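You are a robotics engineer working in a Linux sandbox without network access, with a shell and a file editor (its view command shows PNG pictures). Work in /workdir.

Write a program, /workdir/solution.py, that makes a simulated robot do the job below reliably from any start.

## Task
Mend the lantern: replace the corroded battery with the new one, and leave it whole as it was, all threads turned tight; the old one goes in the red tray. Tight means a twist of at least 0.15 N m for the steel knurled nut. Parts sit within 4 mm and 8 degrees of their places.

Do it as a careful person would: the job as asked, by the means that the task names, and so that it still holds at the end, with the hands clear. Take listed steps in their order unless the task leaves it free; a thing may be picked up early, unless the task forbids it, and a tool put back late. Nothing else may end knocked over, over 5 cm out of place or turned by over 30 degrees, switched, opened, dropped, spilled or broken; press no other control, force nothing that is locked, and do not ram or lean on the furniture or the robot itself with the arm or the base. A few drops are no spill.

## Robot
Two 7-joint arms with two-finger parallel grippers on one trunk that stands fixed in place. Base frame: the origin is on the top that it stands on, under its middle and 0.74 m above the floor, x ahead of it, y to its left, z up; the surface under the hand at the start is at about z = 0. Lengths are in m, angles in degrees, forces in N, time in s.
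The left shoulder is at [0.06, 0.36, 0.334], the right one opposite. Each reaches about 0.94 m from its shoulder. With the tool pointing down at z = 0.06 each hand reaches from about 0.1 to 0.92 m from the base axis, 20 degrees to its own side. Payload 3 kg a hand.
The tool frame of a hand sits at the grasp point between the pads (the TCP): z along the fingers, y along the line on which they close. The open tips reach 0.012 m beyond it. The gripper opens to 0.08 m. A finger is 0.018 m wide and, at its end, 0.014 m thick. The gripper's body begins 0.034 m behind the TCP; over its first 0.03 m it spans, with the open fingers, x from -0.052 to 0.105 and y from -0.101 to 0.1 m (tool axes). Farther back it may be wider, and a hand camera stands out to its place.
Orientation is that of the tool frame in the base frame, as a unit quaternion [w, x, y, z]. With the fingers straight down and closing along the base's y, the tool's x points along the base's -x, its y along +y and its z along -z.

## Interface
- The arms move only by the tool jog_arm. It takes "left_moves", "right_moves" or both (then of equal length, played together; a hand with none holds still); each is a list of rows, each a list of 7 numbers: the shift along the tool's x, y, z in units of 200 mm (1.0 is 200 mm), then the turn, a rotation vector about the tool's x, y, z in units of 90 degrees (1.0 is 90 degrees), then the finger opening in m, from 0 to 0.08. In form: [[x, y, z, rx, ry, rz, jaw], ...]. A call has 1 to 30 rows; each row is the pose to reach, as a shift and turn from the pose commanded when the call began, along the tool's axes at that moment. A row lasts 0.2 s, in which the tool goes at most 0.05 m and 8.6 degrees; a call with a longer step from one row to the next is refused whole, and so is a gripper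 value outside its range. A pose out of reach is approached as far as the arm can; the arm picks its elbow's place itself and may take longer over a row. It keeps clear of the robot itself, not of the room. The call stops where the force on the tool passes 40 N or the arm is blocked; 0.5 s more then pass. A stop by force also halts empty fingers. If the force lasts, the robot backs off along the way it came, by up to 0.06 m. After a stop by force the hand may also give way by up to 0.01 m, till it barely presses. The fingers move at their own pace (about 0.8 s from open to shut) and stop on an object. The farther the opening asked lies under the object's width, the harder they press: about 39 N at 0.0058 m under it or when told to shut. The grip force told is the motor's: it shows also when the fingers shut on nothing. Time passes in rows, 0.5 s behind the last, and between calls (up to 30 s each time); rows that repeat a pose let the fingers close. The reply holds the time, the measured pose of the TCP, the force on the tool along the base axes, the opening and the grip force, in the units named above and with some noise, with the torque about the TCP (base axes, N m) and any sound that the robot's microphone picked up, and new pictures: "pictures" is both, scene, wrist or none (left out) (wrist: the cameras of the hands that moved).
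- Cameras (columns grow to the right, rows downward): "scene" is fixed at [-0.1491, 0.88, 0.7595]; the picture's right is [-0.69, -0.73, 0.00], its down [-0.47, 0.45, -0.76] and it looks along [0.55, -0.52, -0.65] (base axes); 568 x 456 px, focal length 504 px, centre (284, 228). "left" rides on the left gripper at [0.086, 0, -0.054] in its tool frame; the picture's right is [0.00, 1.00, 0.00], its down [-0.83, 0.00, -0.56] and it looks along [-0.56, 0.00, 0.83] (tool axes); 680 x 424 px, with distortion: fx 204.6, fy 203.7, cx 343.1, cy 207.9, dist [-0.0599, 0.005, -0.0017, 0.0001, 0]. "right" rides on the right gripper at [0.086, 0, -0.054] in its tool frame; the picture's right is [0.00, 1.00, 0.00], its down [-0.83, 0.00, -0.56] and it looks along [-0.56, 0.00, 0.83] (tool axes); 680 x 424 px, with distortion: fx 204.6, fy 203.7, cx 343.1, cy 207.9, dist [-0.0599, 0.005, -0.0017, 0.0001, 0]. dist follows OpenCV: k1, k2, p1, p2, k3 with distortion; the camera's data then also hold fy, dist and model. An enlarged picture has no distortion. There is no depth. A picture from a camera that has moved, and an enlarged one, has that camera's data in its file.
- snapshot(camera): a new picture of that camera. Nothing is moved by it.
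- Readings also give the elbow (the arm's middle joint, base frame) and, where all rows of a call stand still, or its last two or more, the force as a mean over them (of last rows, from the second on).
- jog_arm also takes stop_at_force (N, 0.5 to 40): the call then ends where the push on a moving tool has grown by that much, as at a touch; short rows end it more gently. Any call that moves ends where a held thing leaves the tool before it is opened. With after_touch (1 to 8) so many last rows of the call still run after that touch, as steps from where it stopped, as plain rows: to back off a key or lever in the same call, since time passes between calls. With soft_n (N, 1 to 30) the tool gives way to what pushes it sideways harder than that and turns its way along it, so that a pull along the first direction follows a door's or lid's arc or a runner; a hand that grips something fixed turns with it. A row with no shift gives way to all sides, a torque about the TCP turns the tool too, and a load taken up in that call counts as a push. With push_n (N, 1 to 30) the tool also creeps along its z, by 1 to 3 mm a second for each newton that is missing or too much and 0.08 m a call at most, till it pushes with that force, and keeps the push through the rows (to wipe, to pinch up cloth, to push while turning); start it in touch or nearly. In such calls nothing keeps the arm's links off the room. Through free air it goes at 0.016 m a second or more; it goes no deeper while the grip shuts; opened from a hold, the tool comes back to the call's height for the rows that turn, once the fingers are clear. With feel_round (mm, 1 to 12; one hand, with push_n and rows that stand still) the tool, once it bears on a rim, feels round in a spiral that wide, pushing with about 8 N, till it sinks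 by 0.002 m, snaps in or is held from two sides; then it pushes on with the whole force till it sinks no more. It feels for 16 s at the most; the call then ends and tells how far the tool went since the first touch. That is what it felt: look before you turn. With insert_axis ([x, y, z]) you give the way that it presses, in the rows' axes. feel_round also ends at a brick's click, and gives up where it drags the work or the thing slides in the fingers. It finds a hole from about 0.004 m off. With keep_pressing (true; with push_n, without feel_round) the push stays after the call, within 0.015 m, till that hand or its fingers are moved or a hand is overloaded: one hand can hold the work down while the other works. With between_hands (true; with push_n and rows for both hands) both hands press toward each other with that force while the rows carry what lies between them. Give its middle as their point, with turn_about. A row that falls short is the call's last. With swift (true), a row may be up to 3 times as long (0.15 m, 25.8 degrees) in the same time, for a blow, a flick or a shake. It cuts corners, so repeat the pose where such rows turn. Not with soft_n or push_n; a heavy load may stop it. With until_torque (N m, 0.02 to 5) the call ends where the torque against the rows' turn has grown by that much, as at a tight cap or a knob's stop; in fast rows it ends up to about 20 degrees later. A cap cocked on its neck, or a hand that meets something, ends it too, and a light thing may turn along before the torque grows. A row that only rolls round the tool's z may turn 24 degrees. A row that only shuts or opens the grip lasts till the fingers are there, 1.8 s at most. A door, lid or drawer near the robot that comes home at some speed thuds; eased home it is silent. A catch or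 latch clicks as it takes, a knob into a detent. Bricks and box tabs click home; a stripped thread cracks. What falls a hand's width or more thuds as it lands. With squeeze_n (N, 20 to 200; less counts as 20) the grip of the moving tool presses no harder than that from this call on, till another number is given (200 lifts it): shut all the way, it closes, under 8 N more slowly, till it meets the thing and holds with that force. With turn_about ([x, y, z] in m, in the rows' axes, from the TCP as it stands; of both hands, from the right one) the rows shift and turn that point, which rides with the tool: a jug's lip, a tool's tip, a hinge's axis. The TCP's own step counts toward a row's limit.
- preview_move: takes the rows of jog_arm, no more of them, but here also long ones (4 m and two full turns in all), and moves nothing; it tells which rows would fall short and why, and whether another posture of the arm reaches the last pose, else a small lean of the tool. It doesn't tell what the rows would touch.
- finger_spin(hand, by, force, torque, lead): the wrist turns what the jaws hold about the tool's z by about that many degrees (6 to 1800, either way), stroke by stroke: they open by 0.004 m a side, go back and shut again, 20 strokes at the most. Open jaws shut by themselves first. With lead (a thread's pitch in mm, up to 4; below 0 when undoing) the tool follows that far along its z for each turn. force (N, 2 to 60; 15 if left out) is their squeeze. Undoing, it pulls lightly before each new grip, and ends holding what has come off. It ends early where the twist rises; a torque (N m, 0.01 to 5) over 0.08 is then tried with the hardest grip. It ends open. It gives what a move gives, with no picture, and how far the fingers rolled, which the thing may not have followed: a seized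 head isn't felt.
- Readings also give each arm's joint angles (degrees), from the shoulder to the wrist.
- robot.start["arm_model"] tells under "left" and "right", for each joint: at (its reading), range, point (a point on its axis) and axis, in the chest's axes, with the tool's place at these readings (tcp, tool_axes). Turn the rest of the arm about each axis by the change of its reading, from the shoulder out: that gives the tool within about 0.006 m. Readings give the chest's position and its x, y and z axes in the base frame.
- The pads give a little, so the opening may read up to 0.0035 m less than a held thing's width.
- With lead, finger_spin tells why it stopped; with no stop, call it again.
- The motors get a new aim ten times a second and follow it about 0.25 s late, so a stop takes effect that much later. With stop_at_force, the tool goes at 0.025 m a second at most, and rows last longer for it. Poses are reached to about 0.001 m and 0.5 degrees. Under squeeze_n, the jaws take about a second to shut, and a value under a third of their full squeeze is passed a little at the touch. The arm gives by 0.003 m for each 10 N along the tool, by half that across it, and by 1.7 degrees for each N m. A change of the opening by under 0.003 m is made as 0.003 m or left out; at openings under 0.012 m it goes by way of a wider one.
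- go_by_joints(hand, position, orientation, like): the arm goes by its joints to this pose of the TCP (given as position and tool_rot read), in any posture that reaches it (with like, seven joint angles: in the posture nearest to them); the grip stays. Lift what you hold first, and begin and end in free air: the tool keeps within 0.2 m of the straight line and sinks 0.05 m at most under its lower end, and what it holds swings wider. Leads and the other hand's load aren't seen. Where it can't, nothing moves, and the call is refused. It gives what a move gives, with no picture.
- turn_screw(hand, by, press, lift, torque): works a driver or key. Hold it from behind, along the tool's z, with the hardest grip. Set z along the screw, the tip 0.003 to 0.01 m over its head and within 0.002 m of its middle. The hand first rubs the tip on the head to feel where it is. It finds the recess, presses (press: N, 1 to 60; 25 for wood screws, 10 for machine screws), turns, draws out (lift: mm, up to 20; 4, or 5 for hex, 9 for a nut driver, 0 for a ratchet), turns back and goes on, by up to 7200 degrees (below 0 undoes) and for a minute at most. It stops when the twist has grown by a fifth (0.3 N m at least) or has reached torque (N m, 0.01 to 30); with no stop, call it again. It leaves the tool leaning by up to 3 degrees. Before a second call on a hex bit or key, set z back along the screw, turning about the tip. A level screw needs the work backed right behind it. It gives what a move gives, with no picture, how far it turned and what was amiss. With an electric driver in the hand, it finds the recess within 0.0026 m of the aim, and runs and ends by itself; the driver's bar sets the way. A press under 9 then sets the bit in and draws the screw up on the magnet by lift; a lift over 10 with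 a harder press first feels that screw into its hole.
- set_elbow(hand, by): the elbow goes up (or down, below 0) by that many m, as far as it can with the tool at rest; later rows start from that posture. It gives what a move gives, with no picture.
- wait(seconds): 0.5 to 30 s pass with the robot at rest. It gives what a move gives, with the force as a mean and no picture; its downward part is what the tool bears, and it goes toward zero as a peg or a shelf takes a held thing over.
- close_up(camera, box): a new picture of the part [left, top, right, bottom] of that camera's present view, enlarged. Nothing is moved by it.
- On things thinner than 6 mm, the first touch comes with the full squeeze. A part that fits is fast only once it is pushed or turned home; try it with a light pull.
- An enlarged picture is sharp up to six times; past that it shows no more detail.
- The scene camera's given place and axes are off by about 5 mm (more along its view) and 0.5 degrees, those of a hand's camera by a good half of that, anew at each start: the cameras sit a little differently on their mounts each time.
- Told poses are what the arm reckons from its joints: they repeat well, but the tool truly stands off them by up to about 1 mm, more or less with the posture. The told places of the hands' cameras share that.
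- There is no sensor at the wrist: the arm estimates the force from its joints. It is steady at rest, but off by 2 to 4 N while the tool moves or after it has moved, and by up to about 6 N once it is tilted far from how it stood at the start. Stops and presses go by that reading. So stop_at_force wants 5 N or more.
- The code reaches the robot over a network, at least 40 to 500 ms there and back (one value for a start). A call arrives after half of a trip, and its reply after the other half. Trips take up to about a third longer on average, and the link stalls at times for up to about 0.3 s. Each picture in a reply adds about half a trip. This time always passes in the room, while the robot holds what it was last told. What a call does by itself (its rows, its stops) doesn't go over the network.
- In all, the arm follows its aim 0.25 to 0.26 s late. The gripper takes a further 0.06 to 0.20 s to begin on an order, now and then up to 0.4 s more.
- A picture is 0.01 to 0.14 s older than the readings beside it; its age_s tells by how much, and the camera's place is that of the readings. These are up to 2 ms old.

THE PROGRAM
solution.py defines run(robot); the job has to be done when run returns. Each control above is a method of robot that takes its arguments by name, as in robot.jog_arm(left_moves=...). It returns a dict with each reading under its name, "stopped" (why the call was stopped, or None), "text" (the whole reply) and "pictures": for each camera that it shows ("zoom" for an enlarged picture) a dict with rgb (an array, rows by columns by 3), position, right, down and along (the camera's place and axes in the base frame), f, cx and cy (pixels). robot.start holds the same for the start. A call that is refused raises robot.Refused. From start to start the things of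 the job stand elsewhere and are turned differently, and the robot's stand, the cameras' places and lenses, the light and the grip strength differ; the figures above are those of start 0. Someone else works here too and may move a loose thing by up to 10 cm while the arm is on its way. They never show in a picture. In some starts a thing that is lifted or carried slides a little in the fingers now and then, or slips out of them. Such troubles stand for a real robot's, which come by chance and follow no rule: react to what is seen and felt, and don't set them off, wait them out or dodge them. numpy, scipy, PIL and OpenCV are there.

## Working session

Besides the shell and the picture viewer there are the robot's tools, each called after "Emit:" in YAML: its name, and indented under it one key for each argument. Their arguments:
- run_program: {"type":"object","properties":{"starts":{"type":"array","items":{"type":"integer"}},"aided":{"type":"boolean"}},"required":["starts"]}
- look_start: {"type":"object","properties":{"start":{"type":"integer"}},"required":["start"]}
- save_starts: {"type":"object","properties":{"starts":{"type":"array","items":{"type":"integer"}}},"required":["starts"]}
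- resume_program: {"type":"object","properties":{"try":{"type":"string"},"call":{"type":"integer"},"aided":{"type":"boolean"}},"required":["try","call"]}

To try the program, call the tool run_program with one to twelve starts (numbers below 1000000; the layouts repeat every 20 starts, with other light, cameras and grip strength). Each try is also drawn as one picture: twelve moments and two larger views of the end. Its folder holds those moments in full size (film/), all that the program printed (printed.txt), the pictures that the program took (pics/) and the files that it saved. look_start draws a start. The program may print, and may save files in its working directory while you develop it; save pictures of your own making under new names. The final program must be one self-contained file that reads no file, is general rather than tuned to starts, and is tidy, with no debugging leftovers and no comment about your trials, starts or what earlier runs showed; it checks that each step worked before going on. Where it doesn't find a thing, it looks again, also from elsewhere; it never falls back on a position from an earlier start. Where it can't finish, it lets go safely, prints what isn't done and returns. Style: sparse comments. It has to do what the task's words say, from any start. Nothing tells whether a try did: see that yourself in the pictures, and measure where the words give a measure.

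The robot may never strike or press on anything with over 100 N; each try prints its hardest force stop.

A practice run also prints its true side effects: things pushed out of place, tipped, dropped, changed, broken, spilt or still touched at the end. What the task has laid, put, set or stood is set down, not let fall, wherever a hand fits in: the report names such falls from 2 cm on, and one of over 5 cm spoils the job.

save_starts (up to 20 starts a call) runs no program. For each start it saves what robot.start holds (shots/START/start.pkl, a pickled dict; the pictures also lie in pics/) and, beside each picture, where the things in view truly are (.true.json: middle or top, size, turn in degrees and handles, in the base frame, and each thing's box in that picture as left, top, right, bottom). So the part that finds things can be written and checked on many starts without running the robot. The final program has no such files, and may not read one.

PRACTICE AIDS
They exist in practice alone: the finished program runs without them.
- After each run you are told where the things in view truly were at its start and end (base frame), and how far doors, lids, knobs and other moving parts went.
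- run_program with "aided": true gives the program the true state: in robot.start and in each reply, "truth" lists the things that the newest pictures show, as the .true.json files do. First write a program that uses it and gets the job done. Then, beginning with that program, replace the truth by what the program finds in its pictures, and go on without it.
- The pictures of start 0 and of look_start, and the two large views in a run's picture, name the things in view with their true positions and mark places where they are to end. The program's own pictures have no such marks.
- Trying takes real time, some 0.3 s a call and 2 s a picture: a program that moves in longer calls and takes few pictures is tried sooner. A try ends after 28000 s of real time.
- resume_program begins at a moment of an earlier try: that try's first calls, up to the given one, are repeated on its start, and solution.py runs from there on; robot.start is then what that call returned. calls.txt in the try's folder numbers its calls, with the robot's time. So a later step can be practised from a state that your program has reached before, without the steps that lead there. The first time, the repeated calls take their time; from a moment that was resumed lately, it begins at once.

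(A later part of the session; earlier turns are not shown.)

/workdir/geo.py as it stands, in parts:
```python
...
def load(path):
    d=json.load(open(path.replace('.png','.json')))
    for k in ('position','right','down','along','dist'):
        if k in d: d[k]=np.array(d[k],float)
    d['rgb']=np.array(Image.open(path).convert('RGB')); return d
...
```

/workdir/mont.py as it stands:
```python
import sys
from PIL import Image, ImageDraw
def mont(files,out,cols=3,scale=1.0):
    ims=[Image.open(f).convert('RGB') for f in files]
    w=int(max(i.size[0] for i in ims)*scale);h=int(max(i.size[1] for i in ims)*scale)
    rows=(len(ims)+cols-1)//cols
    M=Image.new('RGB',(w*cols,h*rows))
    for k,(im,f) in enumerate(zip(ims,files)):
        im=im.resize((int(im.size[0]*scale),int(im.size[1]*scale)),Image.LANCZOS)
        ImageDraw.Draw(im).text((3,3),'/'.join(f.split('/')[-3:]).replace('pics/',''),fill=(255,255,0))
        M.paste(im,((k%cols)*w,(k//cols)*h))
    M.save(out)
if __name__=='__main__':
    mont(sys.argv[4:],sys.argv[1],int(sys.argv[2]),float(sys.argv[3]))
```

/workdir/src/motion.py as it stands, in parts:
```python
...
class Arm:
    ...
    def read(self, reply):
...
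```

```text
battery [0.175, 0.246, 0.053, -67.0] yaw -157.0 12 rows 0.7 {'stopped': None, 'text': 'right hand would fall short: row 7, 8, 9, 10, 11, 12 (row 7: the arm would meet the other arm; short by 0.03 m and 17.0 degrees; no clear posture reaches the last pose from here; it does with the tool turned by [28.0, 12.0, 0.0] degrees about the base axes)', 'pictures': {}}
 t=20.8 p [ 0.4501 -0.1198  0.4005] yaw 29.9 tilt 0.2 f [ 0.3  0.4 -1.1] tq [ 0.1  -0.03 -0.11] w 0.08 g 0.0 J [24.0, -18.1, 6.9, 127.8, 2.1, 70.2, -0.1] STOP None
 t=22.5 p [0.3694 0.4094 0.3013] yaw -0.3 tilt 25.1 f [1.1 0.4 0.7] tq [-0.04  0.1  -0.01] w 0.08 g 0.1 J [-12.3, -23.5, 4.8, 145.0, -1.6, 83.2, -8.2] STOP None
handle [0.287, 0.371, 0.101, -107.0] pitch 15 every row is in reach
handle [0.287, 0.371, 0.101, -107.0] pitch 25 every row is in reach
handle [0.287, 0.371, 0.101, -107.0] pitch 35 every row is in reach

start 14: the program ran to its end; ended at 21 s after 13 calls; force stops 0; side effects: none; picture: runs/011_start14/film.png
truly, at the start (base frame, m): orange lantern middle [0.272, 0.408, 0.074], turned -89.0 degrees; new battery middle [0.196, 0.293, 0.053], turned -72.0 degrees; lantern hood middle [0.295, 0.409, 0.101], turned -89.0 degrees; lantern handle middle [0.295, 0.409, 0.147], turned -89.0 degrees; steel knurled nut middle [0.295, 0.452, 0.138], turned -89.0 degrees; steel knurled nut middle [0.296, 0.366, 0.138], turned -89.0 degrees; scrap tray top [0.187, 0.575, 0.004], turned -71.0 degrees; leaflet middle [0.582, -0.12, 0.133], turned -90.0 degrees; leaflet middle [0.601, 0.381, 0.133], turned -96.0 degrees; long valve cover middle [0.398, 0.03, 0.007], turned -90.0 degrees; red bolt carton middle [0.408, 0.284, 0.01], turned -98.0 degrees; rubber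 valve cap middle [0.283, 0.094, 0.006], turned -90.0 degrees; rubber valve cap middle [0.283, 0.048, 0.006], turned -90.0 degrees; rubber valve cap middle [0.283, 0.002, 0.006], turned -90.0 degrees; red tray middle [0.187, 0.575, 0.015], turned -71.0 degrees; refilled battery middle [0.298, -0.12, 0.058], turned -90.0 degrees
truly, at the end (base frame, m): orange lantern middle [0.272, 0.408, 0.074], turned -89.0 degrees; new battery middle [0.196, 0.293, 0.053], turned -72.0 degrees; lantern hood middle [0.295, 0.409, 0.101], turned -89.0 degrees; lantern handle middle [0.295, 0.409, 0.147], turned -89.0 degrees; steel knurled nut middle [0.295, 0.452, 0.138], turned -89.0 degrees; steel knurled nut middle [0.296, 0.366, 0.138], turned -89.0 degrees; scrap tray top [0.187, 0.575, 0.004], turned -71.0 degrees; leaflet middle [0.601, 0.381, 0.133], turned -96.0 degrees; red bolt carton middle [0.408, 0.284, 0.01], turned -98.0 degrees; leaflet middle [0.582, -0.12, 0.133], turned -90.0 degrees; red tray middle [0.187, 0.575, 0.015], turned -71.0 degrees; refilled battery middle [0.298, -0.12, 0.058], turned -90.0 degrees; long valve cover middle [0.398, 0.03, 0.007], turned -90.0 degrees; rubber valve cap middle [0.283, 0.094, 0.006], turned -90.0 degrees; rubber valve cap middle [0.283, 0.002, 0.006], turned -90.0 degrees
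truly, parts that move: flat brown box inner wall turns from 90 (shut) to 0 (open) degrees: 0 at the start, 0 to 0 on the way, 0 at the end; flat brown box right front ear turns from 90 (shut) to 0 (open) degrees: -0 at the start, -0 to -0 on the way, -0 at the end
.187, 0.575, 0.015, -71.0]
A t=1.6 p [0.34   0.5795 0.3303] yaw 30.2 tilt 25.1 f [ 1.5 -1.4  0.4] tq [ 0.13 -0.02 -0.02] w 0.0801 g 0.1 J [-31.3, -17.3, -4.9, 134.9, -3.7, 87.4, -4.6] STOP None
B t=4.0 p [0.3585 0.3    0.3292] yaw -15.5 tilt 24.6 f [1.1 0.7 0.1] tq [-0.18  0.05  0.02] w 0.0801 g 0.1 J [-6.9, -28.2, 17.4, 143.6, 4.5, 88.1, -9.9] STOP None
C t=8.9 p [0.4699 0.4009 0.36  ] yaw -174.7 tilt 0.1 f [-0.1 -0.9 -0.9] tq [ 0.08 -0.11  0.  ] w 0.0801 g 0.1 J [22.8, -27.8, -25.5, 139.8, -12.7, 66.3, -169.6] STOP None
 t=13.9 p [0.3395 0.5803 0.3605] yaw 0.2 tilt 0.1 f [ 1.1 -0.8 -0.7] tq [ 0.03 -0.01 -0.02] w 0.0801 g 0.1 J [-25.3, -36.7, -11.4, 148.4, -7.3, 67.9, -31.5] STOP None
D t=16.1 p [0.3395 0.099  0.3004] yaw 60.2 tilt 15.0 f [-1.4  0.9 -0.9] tq [-0.08 -0.1  -0.14] w 0.0801 g 0.1 J [39.8, 9.2, 20.0, 109.8, -3.2, 76.6, 1.0] STOP None
real 22.697351217269897
battery [0.196, 0.293, 0.053, -72.0] yaw 18.0 9 rows 0.7 {'stopped': None, 'text': 'right hand would fall short: row 3, 4, 5, 6, 7, 8, 9 (row 3: the arm would meet the other arm; short by 0.039 m and 7.0 degrees; no clear posture reaches the last pose from here; it does with the tool turned by [7.0, 13.0, 0.0] degrees about the base axes)', 'pictures': {}}
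battery [0.196, 0.293, 0.053, -72.0] yaw 108.0 9 rows 0.5 {'stopped': None, 'text': 'right hand would fall short: row 3, 4, 5, 6, 7, 8, 9 (row 3: the arm would meet the other arm; short by 0.083 m and 15.0 degrees; no clear posture reaches the last pose from here; it does with the tool turned by [-9.0, 29.0, 0.0] degrees about the base axes)', 'pictures': {}}
battery [0.196, 0.293, 0.053, -72.0] yaw -162.0 12 rows 0.6 {'stopped': None, 'text': 'right hand would fall short: row 7, 8, 9, 10, 11, 12 (row 7: the arm would meet the other arm; short by 0.019 m and 10.0 degrees; no clear posture reaches the last pose from here; it does with the tool turned by [-5.0, 14.0, 0.0] degrees about the base axes)', 'pictures': {}}
 t=18.8 p [ 0.4493 -0.1197  0.4001] yaw 29.5 tilt 0.3 f [-2.1  0.6 -1. ] tq [-0.15 -0.11 -0.12] w 0.0801 g 0.0 J [24.7, -18.2, 6.3, 128.0, 1.9, 70.1, 0.5] STOP None
 t=20.6 p [0.3696 0.4096 0.2997] yaw -0.2 tilt 25.4 f [ 0.7  0.5 -0.3] tq [-0.06  0.18  0.04] w 0.0801 g 0.1 J [-16.2, -23.4, 8.6, 145.0, -0.7, 83.2, -9.1] STOP None
handle [0.295, 0.409, 0.101, -89.0] pitch 15 every row is in reach
handle [0.295, 0.409, 0.101, -89.0] pitch 25 every row is in reach
handle [0.295, 0.409, 0.101, -89.0] pitch 35 every row is in reach

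start 15: the program ran to its end; ended at 24 s after 14 calls; force stops 0; side effects: none; picture: runs/011_start15/film.png
truly, at the start (base frame, m): orange lantern middle [0.23, 0.386, 0.074], turned -63.0 degrees; new battery middle [0.21, 0.269, 0.053], turned -88.0 degrees; lantern hood middle [0.251, 0.396, 0.101], turned -63.0 degrees; lantern handle middle [0.251, 0.396, 0.147], turned -63.0 degrees; steel knurled nut middle [0.232, 0.434, 0.138], turned -63.0 degrees; steel knurled nut middle [0.27, 0.358, 0.138], turned -63.0 degrees; scrap tray top [0.302, 0.586, 0.004], turned -119.0 degrees; leaflet middle [0.582, -0.12, 0.133], turned -90.0 degrees; long valve cover middle [0.398, 0.03, 0.007], turned -90.0 degrees; red bolt carton middle [0.408, 0.284, 0.01], turned -98.0 degrees; flat brown box left front ear middle [0.078, 0.821, 0.002], turned to -0.0 degrees (shut 90.0, open 0.0); leaflet middle [0.593, 0.418, 0.133], turned -88.0 degrees; rubber valve cap middle [0.283, 0.094, 0.006], turned -90.0 degrees; rubber valve cap middle [0.283, 0.048, 0.006], turned -90.0 degrees; flat brown box inner wall middle [0.183, 0.77, 0.002], turned to 0.0 degrees (shut 90.0, open 0.0); flat brown box wall top middle [0.183, 0.796, 0.002], turned to -0.0 degrees (shut 90.0, open 0.0)
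truly, at the end (base frame, m): orange lantern middle [0.23, 0.386, 0.074], turned -63.0 degrees; new battery middle [0.21, 0.269, 0.053], turned -88.0 degrees; lantern hood middle [0.251, 0.396, 0.101], turned -63.0 degrees; lantern handle middle [0.251, 0.396, 0.147], turned -63.0 degrees; steel knurled nut middle [0.232, 0.434, 0.138], turned -63.0 degrees; steel knurled nut middle [0.27, 0.358, 0.138], turned -63.0 degrees; scrap tray top [0.302, 0.586, 0.004], turned -119.0 degrees; leaflet middle [0.593, 0.418, 0.133], turned -88.0 degrees; red bolt carton middle [0.408, 0.284, 0.01], turned -98.0 degrees; leaflet middle [0.582, -0.12, 0.133], turned -90.0 degrees; red tray middle [0.302, 0.586, 0.015], turned -119.0 degrees; refilled battery middle [0.298, -0.12, 0.058], turned -90.0 degrees; long valve cover middle [0.398, 0.03, 0.007], turned -90.0 degrees; rubber valve cap middle [0.283, 0.094, 0.006], turned -90.0 degrees; rubber valve cap middle [0.283, 0.002, 0.006], turned -90.0 degrees
truly, parts that move: flat brown box left front ear turns from 90 (shut) to 0 (open) degrees: -0 at the start, -0 to -0 on the way, -0 at the end; flat brown box inner wall turns from 90 (shut) to 0 (open) degrees: 0 at the start, 0 to 0 on the way, 0 at the end; flat brown box wall top turns from 90 (shut) to 0 (open) degrees: -0 at the start, -0 to -0 on the way, -0 at the end; flat brown box right front ear turns from 90 (shut) to 0 (open) degrees: -0 at the start, -0 to -0 on the way, -0 at the end
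 0.3 -1.2  1.7] tq [ 0.04 -0.09 -0.29] w 0.08 g 0.1 J [-54.3, -37.6, 13.9, 148.9, 9.5, 67.9, -46.3] STOP None
D t=17.9 p [0.3395 0.1001 0.2995] yaw 60.2 tilt 14.8 f [ 0.6 -0.4  1.3] tq [0.05 0.07 0.05] w 0.08 g 0.1 J [42.1, 9.2, 17.6, 109.9, -3.0, 76.2, 0.9] STOP None
real 27.762331247329712
battery [0.21, 0.269, 0.053, -88.0] yaw -88.0 15 rows 4.4 {'stopped': None, 'text': 'right hand would fall short: row 7, 8, 9, 10, 11, 12, 13, 14, 15 (row 7: the arm would meet the other arm; short by 0.003 m and 3.0 degrees; no clear posture reaches the last pose from here; it does with the tool turned by [0.0, 15.0, 0.0] degrees about the base axes)', 'pictures': {}}
battery [0.21, 0.269, 0.053, -88.0] yaw 2.0 9 rows 0.6 {'stopped': None, 'text': 'right hand would fall short: row 3, 4, 5, 6, 7, 8, 9 (row 3: the arm would meet the other arm; short by 0.004 m and 1.0 degrees; no clear posture reaches the last pose from here; it does with the tool turned by [10.0, 11.0, 0.0] degrees about the base axes)', 'pictures': {}}
battery [0.21, 0.269, 0.053, -88.0] yaw 92.0 9 rows 0.5 {'stopped': None, 'text': 'right hand would fall short: row 3, 4, 5, 6, 7, 8, 9 (row 3: the arm would meet the other arm; short by 0.077 m and 11.0 degrees; no clear posture reaches the last pose from here; it does with the tool turned by [0.0, 15.0, 0.0] degrees about the base axes)', 'pictures': {}}
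battery [0.21, 0.269, 0.053, -88.0] yaw -178.0 12 rows 0.7 {'stopped': None, 'text': 'right hand would fall short: row 6, 7, 8, 9, 10, 11, 12 (row 6: the arm would meet the other arm; short by 0.025 m and 13.0 degrees; no clear posture reaches the last pose from here; it does with the tool turned by [15.0, 0.0, 0.0] degrees about the base axes)', 'pictures': {}}
 t=21.3 p [ 0.4501 -0.121   0.3997] yaw 29.9 tilt 0.4 f [-0.3 -0.7  0.7] tq [-0.01  0.06  0.01] w 0.08 g 0.1 J [27.0, -18.1, 4.0, 128.0, 1.6, 70.1, 0.3] STOP None
 t=23.2 p [0.3705 0.4099 0.3002] yaw -0.1 tilt 25.3 f [ 0.3 -1.4  1.1] tq [ 0.15 -0.03 -0.27] w 0.08 g 0.0 J [-47.9, -29.5, 37.9, 144.6, 10.1, 84.3, -20.8] STOP None
handle [0.251, 0.396, 0.101, -63.0] pitch 15 left hand would fall short: row 4, 5 (row 4: the arm would meet the robot's body; short by 0.014 m and 0.0 degrees; no clear posture reaches the last pose from here; it does with the tool turned by [-14.0, 5.0, 3.0] degrees about the base axes)
handle [0.251, 0.396, 0.101, -63.0] pitch 25 every row is in reach
handle [0.251, 0.396, 0.101, -63.0] pitch 35 every row is in reach

start 17: the program ran to its end; ended at 20 s after 13 calls; force stops 0; side effects: none; picture: runs/011_start17/film.png
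truly, at the start (base frame, m): orange lantern middle [0.241, 0.414, 0.074], turned -98.0 degrees; new battery middle [0.216, 0.307, 0.053], turned -78.0 degrees; lantern hood middle [0.264, 0.411, 0.101], turned -98.0 degrees; lantern handle middle [0.264, 0.411, 0.147], turned -98.0 degrees; steel knurled nut middle [0.27, 0.454, 0.138], turned -98.0 degrees; steel knurled nut middle [0.258, 0.369, 0.138], turned -98.0 degrees; scrap tray top [0.247, 0.627, 0.004], turned -61.0 degrees; leaflet middle [0.582, -0.12, 0.133], turned -90.0 degrees; leaflet middle [0.567, 0.328, 0.133], turned -96.0 degrees; long valve cover middle [0.398, 0.03, 0.007], turned -90.0 degrees; red tray middle [0.247, 0.627, 0.015], turned -61.0 degrees; red bolt carton middle [0.408, 0.284, 0.01], turned -98.0 degrees
truly, at the end (base frame, m): orange lantern middle [0.241, 0.414, 0.074], turned -98.0 degrees; new battery middle [0.216, 0.307, 0.053], turned -78.0 degrees; lantern hood middle [0.264, 0.411, 0.101], turned -98.0 degrees; lantern handle middle [0.264, 0.411, 0.147], turned -98.0 degrees; steel knurled nut middle [0.27, 0.454, 0.138], turned -98.0 degrees; steel knurled nut middle [0.258, 0.369, 0.138], turned -98.0 degrees; scrap tray top [0.247, 0.627, 0.004], turned -61.0 degrees; leaflet middle [0.567, 0.328, 0.133], turned -96.0 degrees; red bolt carton middle [0.408, 0.284, 0.01], turned -98.0 degrees; leaflet middle [0.582, -0.12, 0.133], turned -90.0 degrees; red tray middle [0.247, 0.627, 0.015], turned -61.0 degrees; refilled battery middle [0.298, -0.12, 0.058], turned -90.0 degrees; long valve cover middle [0.398, 0.03, 0.007], turned -90.0 degrees; rubber valve cap middle [0.283, 0.094, 0.006], turned -90.0 degrees; rubber valve cap middle [0.283, 0.002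, 0.006], turned -90.0 degrees
truly, parts that move: flat brown box inner wall turns from 90 (shut) to 0 (open) degrees: 0 at the start, 0 to 0 on the way, 0 at the end; flat brown box right front ear turns from 90 (shut) to 0 (open) degrees: -0 at the start, -0 to -0 on the way, -0 at the end; flat brown box wall top turns from 90 (shut) to 0 (open) degrees: -0 at the start, -0 to -0 on the way, -0 at the end; flat brown box front wall turns from 90 (shut) to 0 (open) degrees: -0 at the start, -0 to -0 on the way, -0 at the end
g 0.1 J [-28.7, -17.5, -7.4, 135.0, -4.4, 87.3, -3.9] STOP None
B t=4.0 p [0.3601 0.3005 0.33  ] yaw -15.1 tilt 25.0 f [ 1.  -1.3 -1. ] tq [ 0.07  0.22 -0.23] w 0.0799 g 0.0 J [-3.5, -27.3, 14.2, 143.1, 3.3, 88.3, -8.1] STOP None
C t=8.8 p [0.4698 0.4    0.359 ] yaw -175.1 tilt 0.3 f [ 2.  -1.6 -1.3] tq [-0.12  0.1  -0.19] w 0.0799 g 0.1 J [26.2, -28.4, -28.5, 139.6, -14.1, 66.7, -168.7] STOP None
 t=13.8 p [0.3394 0.5793 0.3595] yaw 0.5 tilt 0.5 f [ 2.6 -2.4 -1.1] tq [ 0.23  0.24 -0.17] w 0.0799 g 0.2 J [-23.4, -37.2, -13.1, 148.7, -8.2, 67.7, -30.3] STOP None
D t=16.0 p [0.3393 0.0992 0.2998] yaw 60.1 tilt 15.0 f [ 0.8  0.3 -1.3] tq [0.01 0.06 0.05] w 0.0799 g 0.0 J [40.1, 9.3, 19.7, 109.7, -3.1, 76.6, 0.9] STOP None
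real 26.11578345298767
battery [0.216, 0.307, 0.053, -78.0] yaw 12.0 9 rows 0.5 {'stopped': None, 'text': 'right hand would fall short: row 3, 4, 5, 6, 7, 8, 9 (row 3: the arm would meet the other arm; short by 0.038 m and 7.0 degrees; no clear posture reaches the last pose from here; it does with the tool turned by [8.0, 13.0, 0.0] degrees about the base axes)', 'pictures': {}}
battery [0.216, 0.307, 0.053, -78.0] yaw 102.0 9 rows 0.5 {'stopped': None, 'text': 'right hand would fall short: row 3, 4, 5, 6, 7, 8, 9 (row 3: the arm would meet the other arm; short by 0.069 m and 11.0 degrees; no clear posture reaches the last pose from here; it does with the tool turned by [-6.0, 29.0, 0.0] degrees about the base axes)', 'pictures': {}}
battery [0.216, 0.307, 0.053, -78.0] yaw -168.0 12 rows 0.5 {'stopped': None, 'text': 'right hand would fall short: row 10, 11, 12 (row 10: the arm would meet the other arm; short by 0.02 m and 0.0 degrees; another posture of the arm reaches the last pose)', 'pictures': {}}
 t=18.6 p [ 0.45   -0.12    0.4009] yaw 29.5 tilt 0.3 f [-1.1  1.2 -0.6] tq [-0.22 -0.28 -0.02] w 0.0799 g 0.0 J [25.1, -18.1, 5.8, 127.7, 2.1, 70.4, 0.3] STOP None
 t=20.3 p [0.3686 0.4098 0.2998] yaw -0.5 tilt 25.1 f [ 1.1 -1.4  0.2] tq [-0.09  0.18 -0.25] w 0.0799 g 0.0 J [-12.9, -23.6, 5.5, 145.3, -1.8, 83.0, -8.2] STOP None
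handle [0.264, 0.411, 0.101, -98.0] pitch 15 left hand would fall short: row 5 (row 5: the arm would meet the robot's body; short by 0.004 m and 0.0 degrees; no clear posture reaches the last pose from here; it does with the tool turned by [-14.0, 2.0, 4.0] degrees about the base axes)
handle [0.264, 0.411, 0.101, -98.0] pitch 25 every row is in reach
handle [0.264, 0.411, 0.101, -98.0] pitch 35 every row is in reach

start 18: the program ran to its end; ended at 25 s after 14 calls; force stops 0; side effects: none; picture: runs/011_start18/film.png
truly, at the start (base frame, m): orange lantern middle [0.246, 0.354, 0.074], turned -71.0 degrees; new battery middle [0.276, 0.231, 0.053], turned -122.0 degrees; lantern hood middle [0.268, 0.362, 0.101], turned -71.0 degrees; lantern handle middle [0.268, 0.362, 0.147], turned -71.0 degrees; steel knurled nut middle [0.254, 0.402, 0.138], turned -71.0 degrees; steel knurled nut middle [0.282, 0.321, 0.138], turned -71.0 degrees; scrap tray top [0.302, 0.508, 0.004], turned -89.0 degrees; leaflet middle [0.604, 0.448, 0.133], turned -92.0 degrees; red tray middle [0.302, 0.508, 0.015], turned -89.0 degrees; leaflet middle [0.582, -0.12, 0.133], turned -90.0 degrees; red bolt carton middle [0.408, 0.284, 0.01], turned -98.0 degrees; long valve cover middle [0.398, 0.03, 0.007], turned -90.0 degrees; refilled battery middle [0.298, -0.12, 0.058], turned -90.0 degrees; rubber valve cap middle [0.283, 0.048, 0.006], turned -90.0 degrees; rubber valve cap middle [0.283, 0.002, 0.006], turned -90.0 degrees; rubber valve cap middle [0.283, 0.094, 0.006], turned -90.0 degrees
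truly, at the end (base frame, m): orange lantern middle [0.246, 0.354, 0.074], turned -71.0 degrees; new battery middle [0.276, 0.231, 0.053], turned -122.0 degrees; lantern hood middle [0.268, 0.362, 0.101], turned -71.0 degrees; lantern handle middle [0.268, 0.362, 0.147], turned -71.0 degrees; steel knurled nut middle [0.254, 0.402, 0.138], turned -71.0 degrees; steel knurled nut middle [0.282, 0.321, 0.138], turned -71.0 degrees; scrap tray top [0.302, 0.508, 0.004], turned -89.0 degrees; red tray middle [0.302, 0.508, 0.015], turned -89.0 degrees; leaflet middle [0.604, 0.448, 0.133], turned -92.0 degrees; red bolt carton middle [0.408, 0.284, 0.01], turned -98.0 degrees; leaflet middle [0.582, -0.12, 0.133], turned -90.0 degrees; refilled battery middle [0.298, -0.12, 0.058], turned -90.0 degrees; long valve cover middle [0.398, 0.03, 0.007], turned -90.0 degrees; rubber valve cap middle [0.283, 0.094, 0.006], turned -90.0 degrees; rubber valve cap middle [0.283, 0.002, 0.006], turned -90.0 degrees
truly, parts that move: flat brown box inner wall turns from 90 (shut) to 0 (open) degrees: 0 at the start, 0 to 0 on the way, 0 at the end; flat brown box right front ear turns from 90 (shut) to 0 (open) degrees: -0 at the start, -0 to -0 on the way, -0 at the end; flat brown box wall top turns from 90 (shut) to 0 (open) degrees: -0 at the start, -0 to -0 on the way, -0 at the end
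startL 0.0 new battery [0.276, 0.231, 0.053, -122.0]
startL 0.0 lantern hood [0.268, 0.362, 0.101, -71.0]
startL 0.0 red tray [0.302, 0.508, 0.015, -89.0]
A t=1.7 p [0.3397 0.5796 0.3296] yaw 30.1 tilt 24.7 f [2.1 0.7 0.1] tq [-0.14  0.24 -0.03] w 0.08 g 0.1 J [-30.2, -17.7, -5.9, 135.3, -4.1, 86.9, -4.3] STOP None
B t=4.5 p [0.3597 0.2997 0.3309] yaw -15.1 tilt 25.1 f [2.9 0.5 0.2] tq [-0.09  0.26  0.26] w 0.08 g 0.0 J [-4.9, -27.5, 15.4, 143.0, 3.7, 88.7, -8.7] STOP None
C t=9.8 p [0.4704 0.3999 0.3597] yaw -175.1 tilt 0.4 f [1.  0.2 1.7] tq [-0.14  0.25 -0.06] w 0.08 g 0.0 J [24.8, -28.3, -27.3, 139.8, -13.3, 66.2, -169.4] STOP None
 t=15.2 p [0.3401 0.5799 0.361 ] yaw 0.2 tilt 0.4 f [ 1.3 -0.5 -1. ] tq [-0.04  0.13 -0.03] w 0.08 g 0.1 J [-25.2, -36.4, -11.2, 148.1, -7.5, 68.2, -31.3] STOP None
D t=17.7 p [0.3399 0.1    0.3006] yaw 60.2 tilt 15.2 f [0.2 1.4 2. ] tq [-0.01  0.01  0.15] w 0.08 g 0.1 J [44.5, 9.2, 15.1, 109.5, -2.7, 76.8, 0.5] STOP None
real 28.8108651638031
battery [0.276, 0.231, 0.053, -122.0] yaw -122.0 14 rows 0.6 {'stopped': None, 'text': 'every row is in reach', 'every row is in reach': '', 'pictures': {}}
battery [0.276, 0.231, 0.053, -122.0] yaw -32.0 10 rows 0.4 {'stopped': None, 'text': 'every row is in reach', 'every row is in reach': '', 'pictures': {}}
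battery [0.276, 0.231, 0.053, -122.0] yaw 58.0 8 rows 0.4 {'stopped': None, 'text': 'every row is in reach', 'every row is in reach': '', 'pictures': {}}
battery [0.276, 0.231, 0.053, -122.0] yaw 148.0 10 rows 0.4 {'stopped': None, 'text': 'every row is in reach', 'every row is in reach': '', 'pictures': {}}
 t=21.9 p [ 0.4488 -0.1214  0.3995] yaw 29.7 tilt 0.5 f [-1.3  1.8  1. ] tq [-0.21  0.   -0.11] w 0.08 g 0.0 J [29.2, -18.3, 1.9, 128.3, 1.1, 70.0, 1.0] STOP None
 t=23.9 p [0.3692 0.4103 0.2995] yaw -0.4 tilt 24.8 f [3.6 0.5 0.8] tq [0.03 0.37 0.11] w 0.08 g 0.1 J [-14.8, -23.7, 7.2, 145.4, -1.1, 82.8, -8.8] STOP None
handle [0.268, 0.362, 0.101, -71.0] pitch 15 left hand would fall short: row 4, 5 (row 4: the arm would meet the robot's body; short by 0.004 m and 0.0 degrees; no clear posture reaches the last pose from here; it does with the tool turned by [-14.0, -5.0, 4.0] degrees about the base axes)
handle [0.268, 0.362, 0.101, -71.0] pitch 25 every row is in reach
handle [0.268, 0.362, 0.101, -71.0] pitch 35 every row is in reach

start 19: the program ran to its end; ended at 23 s after 14 calls; force stops 0; side effects: none; picture: runs/011_start19/film.png
truly, at the start (base frame, m): orange lantern middle [0.235, 0.379, 0.074], turned -84.0 degrees; new battery middle [0.209, 0.224, 0.053], turned -120.0 degrees; lantern hood middle [0.258, 0.381, 0.101], turned -84.0 degrees; lantern handle middle [0.258, 0.381, 0.147], turned -84.0 degrees; steel knurled nut middle [0.253, 0.424, 0.138], turned -84.0 degrees; steel knurled nut middle [0.263, 0.339, 0.138], turned -84.0 degrees; scrap tray top [0.272, 0.555, 0.004], turned -92.0 degrees; leaflet middle [0.582, -0.12, 0.133], turned -90.0 degrees; leaflet middle [0.57, 0.365, 0.133], turned -85.0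 degrees; long valve cover middle [0.398, 0.03, 0.007], turned -90.0 degrees; red tray middle [0.272, 0.555, 0.015], turned -92.0 degrees; red bolt carton middle [0.408, 0.284, 0.01], turned -98.0 degrees; refilled battery middle [0.298, -0.12, 0.058], turned -90.0 degrees; rubber valve cap middle [0.283, 0.048, 0.006], turned -90.0 degrees; rubber valve cap middle [0.283, 0.094, 0.006], turned -90.0 degrees; rubber valve cap middle [0.283, 0.002, 0.006], turned -90.0 degrees
truly, at the end (base frame, m): orange lantern middle [0.235, 0.379, 0.074], turned -84.0 degrees; new battery middle [0.209, 0.224, 0.053], turned -120.0 degrees; lantern hood middle [0.258, 0.381, 0.101], turned -84.0 degrees; lantern handle middle [0.258, 0.381, 0.147], turned -84.0 degrees; steel knurled nut middle [0.253, 0.424, 0.138], turned -84.0 degrees; steel knurled nut middle [0.263, 0.339, 0.138], turned -84.0 degrees; scrap tray top [0.272, 0.555, 0.004], turned -92.0 degrees; leaflet middle [0.57, 0.365, 0.133], turned -85.0 degrees; red bolt carton middle [0.408, 0.284, 0.01], turned -98.0 degrees; red tray middle [0.272, 0.555, 0.015], turned -92.0 degrees; leaflet middle [0.582, -0.12, 0.133], turned -90.0 degrees; refilled battery middle [0.298, -0.12, 0.058], turned -90.0 degrees; long valve cover middle [0.398, 0.03, 0.007], turned -90.0 degrees; rubber valve cap middle [0.283, 0.094, 0.006], turned -90.0 degrees; rubber valve cap middle [0.283, 0.002, 0.006], turned -90.0 degrees
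truly, parts that move: flat brown box inner wall turns from 90 (shut) to 0 (open) degrees: 0 at the start, 0 to 0 on the way, 0 at the end; flat brown box right front ear turns from 90 (shut) to 0 (open) degrees: -0 at the start, -0 to -0 on the way, -0 at the end; flat brown box wall top turns from 90 (shut) to 0 (open) degrees: -0 at the start, -0 to -0 on the way, -0 at the end
.4706 0.4012 0.3598] yaw -174.8 tilt 0.4 f [ 1.  -2.2 -1.4] tq [ 0.45  0.44 -0.18] w 0.0799 g 0.0 J [25.6, -28.4, -28.1, 139.6, -13.8, 66.5, -169.0] STOP None
 t=14.4 p [0.3388 0.5795 0.3595] yaw 0.2 tilt 0.2 f [ 2.4 -0.3 -1.4] tq [0.15 0.49 0.07] w 0.0799 g 0.0 J [-24.8, -36.9, -11.8, 148.6, -7.5, 67.8, -31.3] STOP None
D t=16.9 p [0.3397 0.1002 0.3   ] yaw 60.1 tilt 15.0 f [ 2.4  1.3 -0.5] tq [-0.16  0.47  0.07] w 0.0799 g 0.0 J [40.1, 9.4, 19.7, 109.5, -3.3, 76.7, 1.1] STOP None
real 28.040955781936646
battery [0.209, 0.224, 0.053, -120.0] yaw -120.0 14 rows 1.0 {'stopped': None, 'text': 'right hand would fall short: row 8, 9, 10, 11, 12, 13, 14 (row 8: the arm would meet the other arm; short by 0.019 m and 17.0 degrees; no clear posture reaches the last pose from here; it does with the tool turned by [8.0, 13.0, 0.0] degrees about the base axes)', 'pictures': {}}
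battery [0.209, 0.224, 0.053, -120.0] yaw -30.0 10 rows 0.7 {'stopped': None, 'text': 'right hand would fall short: row 5, 10 (row 5: the arm would meet the other arm; short by 0.028 m and 13.0 degrees; no clear posture reaches the last pose from here; it does with the tool turned by [-4.0, 14.0, 0.0] degrees about the base axes)', 'pictures': {}}
battery [0.209, 0.224, 0.053, -120.0] yaw 60.0 8 rows 0.5 {'stopped': None, 'text': 'right hand would fall short: row 3, 4, 5, 6, 7, 8 (row 3: the arm would meet the other arm; short by 0.042 m and 4.0 degrees; no clear posture reaches the last pose from here; it does with the tool turned by [-4.0, 14.0, 0.0] degrees about the base axes)', 'pictures': {}}
battery [0.209, 0.224, 0.053, -120.0] yaw 150.0 10 rows 0.3 {'stopped': None, 'text': 'every row is in reach', 'every row is in reach': '', 'pictures': {}}
 t=20.2 p [ 0.4496 -0.1211  0.4   ] yaw 30.0 tilt 0.2 f [ 0.2 -0.5 -1.5] tq [0.09 0.05 0.16] w 0.0799 g 0.0 J [25.0, -18.4, 5.8, 128.1, 2.1, 70.0, -0.2] STOP None
 t=22.1 p [0.3698 0.4095 0.2995] yaw 0.1 tilt 25.2 f [ 1.7  0.1 -0.9] tq [ 0.    0.38 -0.07] w 0.0799 g 0.0 J [-14.5, -23.4, 6.9, 145.1, -1.0, 83.0, -8.4] STOP None
handle [0.258, 0.381, 0.101, -84.0] pitch 15 left hand would fall short: row 3, 4, 5 (row 3: the arm would meet the robot's body; short by 0.013 m and 0.0 degrees; no clear posture reaches the last pose from here; it does with the tool turned by [-14.0, -1.0, 4.0] degrees about the base axes)
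handle [0.258, 0.381, 0.101, -84.0] pitch 25 every row is in reach
handle [0.258, 0.381, 0.101, -84.0] pitch 35 every row is in reach
```

```bash
cd /workdir; ls runs/011_start14/pics | grep png; python3 mont.py v/m.png 3 0.85 runs/011_start14/pics/00[1235]_*t.png runs/011_start18/pics/00[123]_left.png runs/011_start5/pics/00[23]_left.png
```

```text
000_left.png
000_right.png
000_scene.png
001_left.png
002_left.png
003_left.png
007_right.png
```

View /workdir/v/m.png

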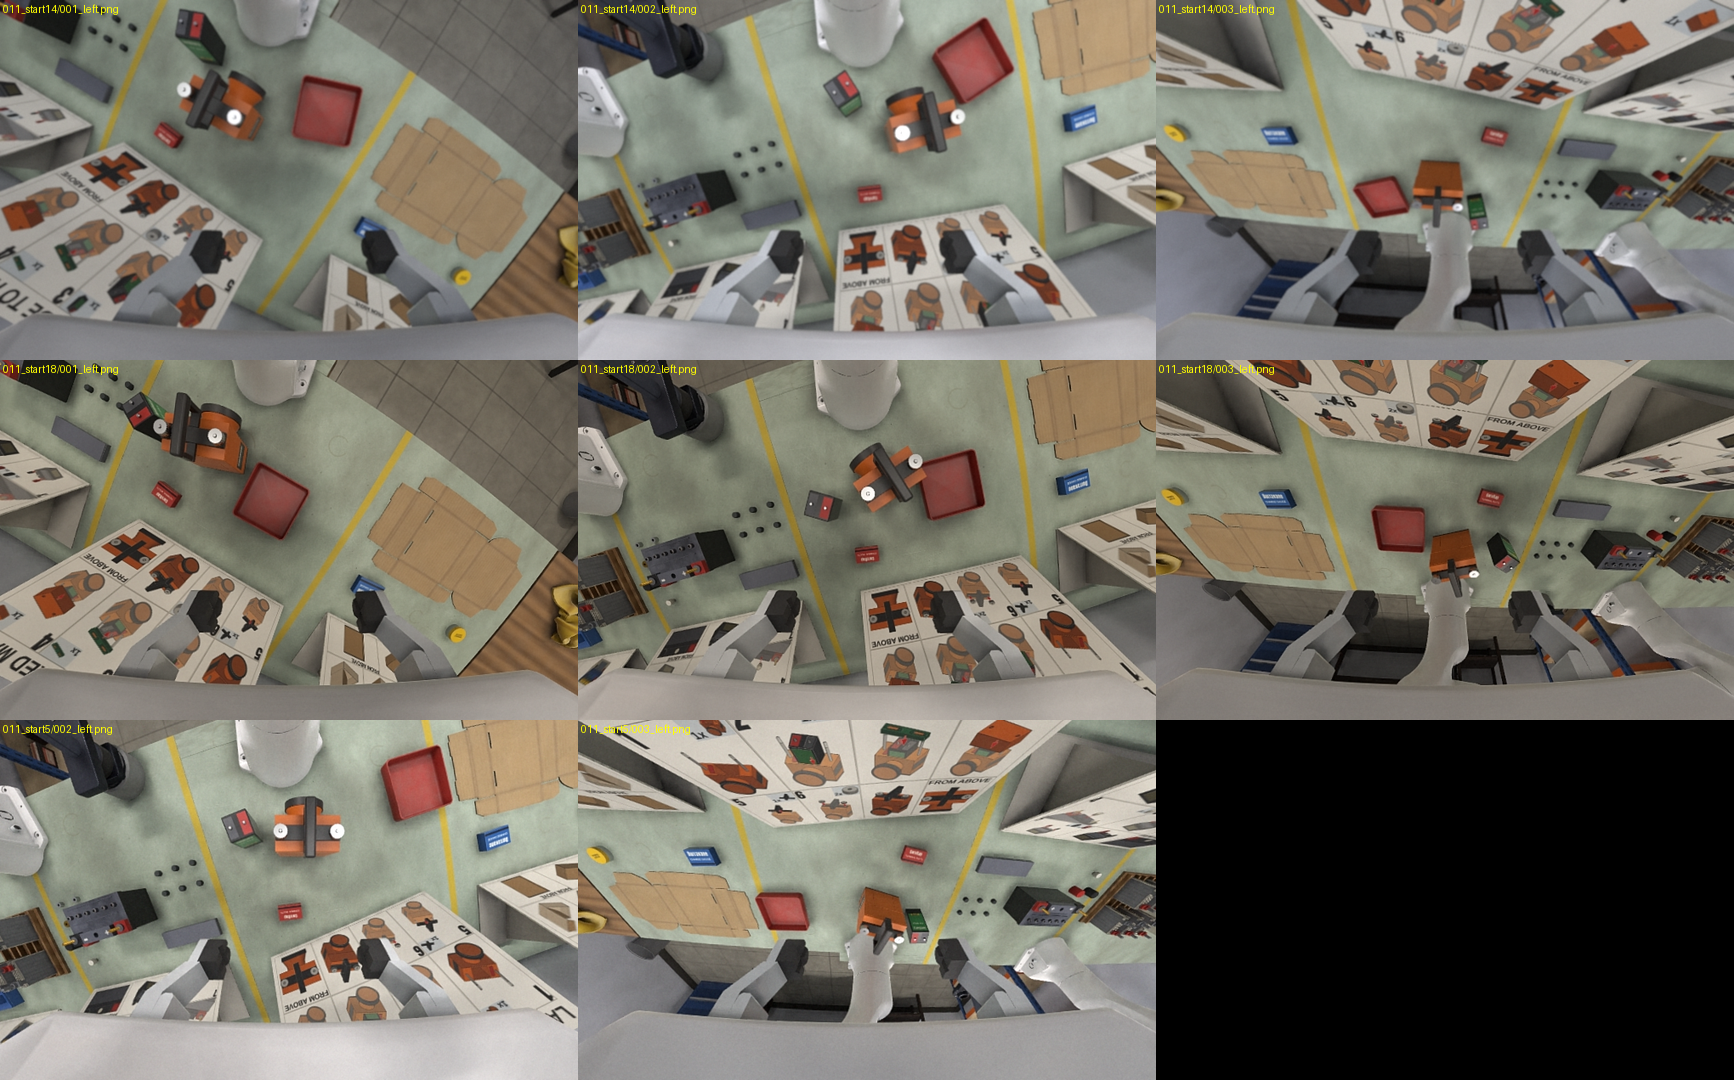

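```bash
cd /workdir; cat > src/camera.py <<'E'


class View:
    """One picture with the place of its camera."""

    def __init__(self, picture):
        self.rgb = np.ascontiguousarray(picture['rgb'][..., :3])
        self.position = np.array(picture['position'], float)
        self.axes = np.array([picture['right'], picture['down'], picture['along']], float)
        self.focal = np.array([picture['f'], picture.get('fy') or picture['f']], float)
        self.centre = np.array([picture['cx'], picture['cy']], float)
        self.dist = np.array(picture.get('dist', np.zeros(5)), float)

    def project(self, points):
        q = (points - self.position) @ self.axes.T
        depth = np.maximum(q[..., 2], 1e-4)
        x, y = q[..., 0] / depth, q[..., 1] / depth
        k1, k2, p1, p2, k3 = self.dist
        r = np.minimum(x * x + y * y, 9.0)
        gain = 1 + r * (k1 + r * (k2 + r * k3))
        uv = np.stack([x * gain + 2 * p1 * x * y + p2 * (r + 2 * x * x),
                       y * gain + p1 * (r + 2 * y * y) + 2 * p2 * x * y], -1)
        return np.clip(uv * self.focal + self.centre, -1e4, 1e4)

    def sample(self, image, points, outside=0.0):
        uv = self.project(points).astype(np.float32)
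        flat = uv.reshape(-1, uv.shape[-2], 2)
        out = cv2.remap(image, flat, None, cv2.INTER_LINEAR, borderValue=(outside,) * 4)
        return out.reshape(points.shape[:-1] + image.shape[2:])


def grid(centre, half, cell, z):
    x = centre[0] + np.arange(-half[0], half[0] + cell / 2, cell)
    y = centre[1] + np.arange(-half[1], half[1] + cell / 2, cell)
    return np.stack(np.broadcast_arrays(x[:, None], y[None, :], z), -1)
E
cat > t1.py <<'E'
exec(open('src/motion.py').read()); exec(open('src/camera.py').read())
import pickle,glob
from PIL import Image
rows=[]
for s in (14,18,5,9):
    log=pickle.load(open(f'runs/011_start{s}/log.pkl','rb'))
    row=[]
    for e in log:
        if e['tag'] not in ('startL','B','C'): continue
        v=View(e['pic'])
        im=np.log(cv2.GaussianBlur(v.rgb.astype(np.float32),(0,0),1.0)+4)
        ch=np.stack([im[...,1]-(im[...,0]+im[...,2])/2, im[...,0]-im[...,2], im[...,1]],-1)
        s_=v.sample(ch,grid((0.33,0.41),(0.12,0.27),0.005,0.),np.nan).reshape(-1,3)
        m=np.nanmedian(s_,0); print(s,e['tag'],m.round(3), 'hand',np.median(ch[400:420,300:380].reshape(-1,3),0).round(3))
        vis=np.stack([128+(ch[...,0]-m[0])*1000]*3,-1)
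        vis[...,0]=128+(ch[...,1]-m[1])*500
        row.append(np.clip(vis,0,255).astype(np.uint8))
    rows.append(np.hstack(row))
Image.fromarray(np.vstack(rows)).resize((1632,1356)).save('v/m.png')
E
python3 t1.py
```

```text
14 startL [0.075 0.038 4.849] hand [-0.021 -0.007  4.886]
14 B [0.074 0.04  5.001] hand [-0.016 -0.024  5.279]
14 C [0.073 0.042 4.991] hand [-0.013 -0.025  4.952]
18 startL [0.083 0.134 4.761] hand [4.000e-03 1.200e-01 4.966e+00]
18 B [0.081 0.133 4.708] hand [1.00e-03 9.10e-02 5.17e+00]
18 C [0.082 0.139 4.67 ] hand [-1.000e-03  9.000e-02  4.848e+00]
5 startL [0.076 0.072 4.98 ] hand [-2.000e-03  4.400e-02  5.075e+00]
5 B [0.075 0.071 5.06 ] hand [-0.008  0.029  5.366]
5 C [0.074 0.073 5.057] hand [-8.000e-03  2.000e-03  5.024e+00]
9 startL [0.082 0.054 4.882] hand [1.000e-03 3.700e-02 4.868e+00]
9 B [0.082 0.055 4.894] hand [-0.     0.021  5.216]
9 C [0.082 0.058 4.921] hand [-2.000e-03  1.100e-02  4.904e+00]
```

View /workdir/v/m.png

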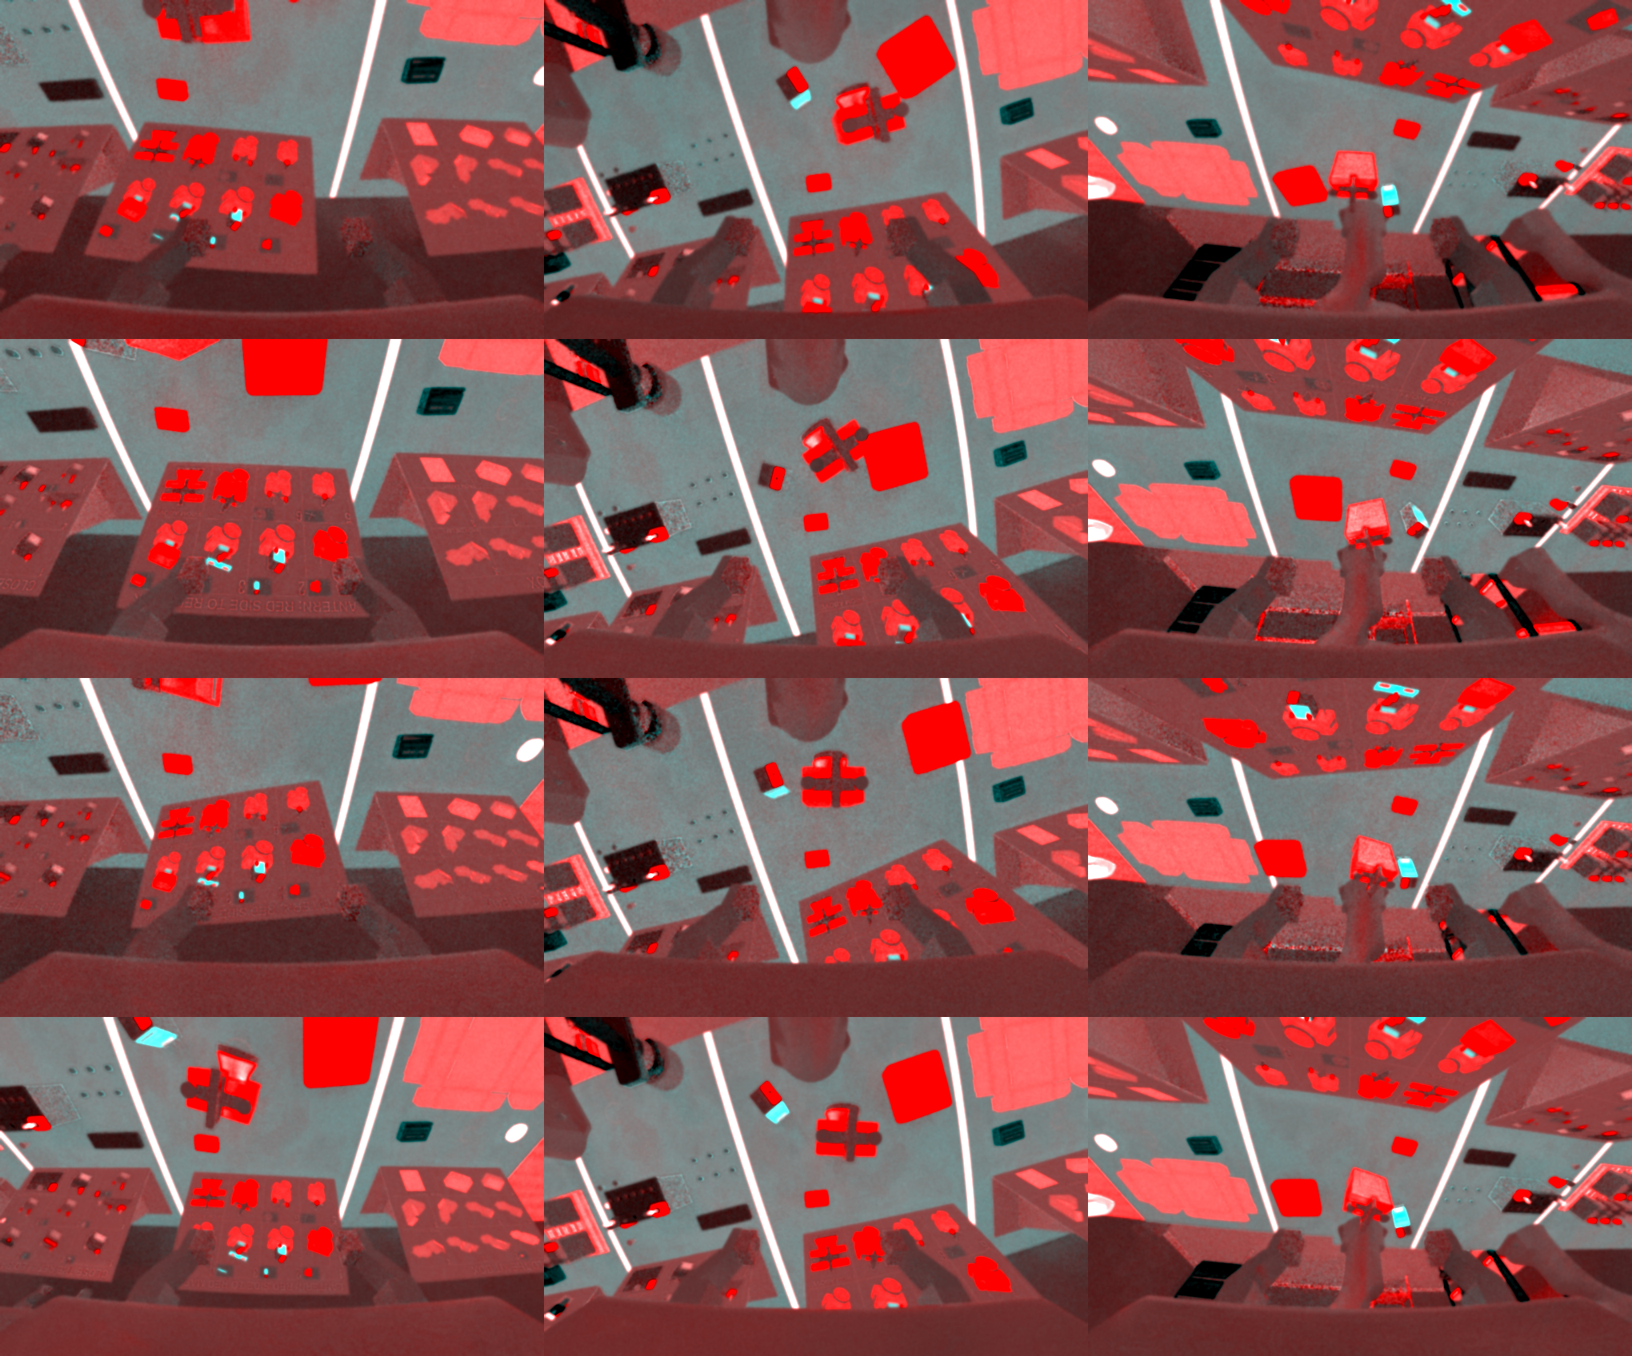

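```bash
cd /workdir; python3 mont.py v/m.png 3 0.9 runs/007_start0/pics/{069_left,103_left,112_left}.png runs/008_start0/pics/{124_left,125_left,127_left,145_left,148_left,150_left}.png runs/009_start0/pics/{153_left,160_left,176_left}.png;  python3 mont.py v/m2.png 3 0.9 runs/009_start0/pics/185_left.png runs/010_start0/pics/{188,196,200,203,214,216,218,220}_left.png
```

```text
(no output)
```

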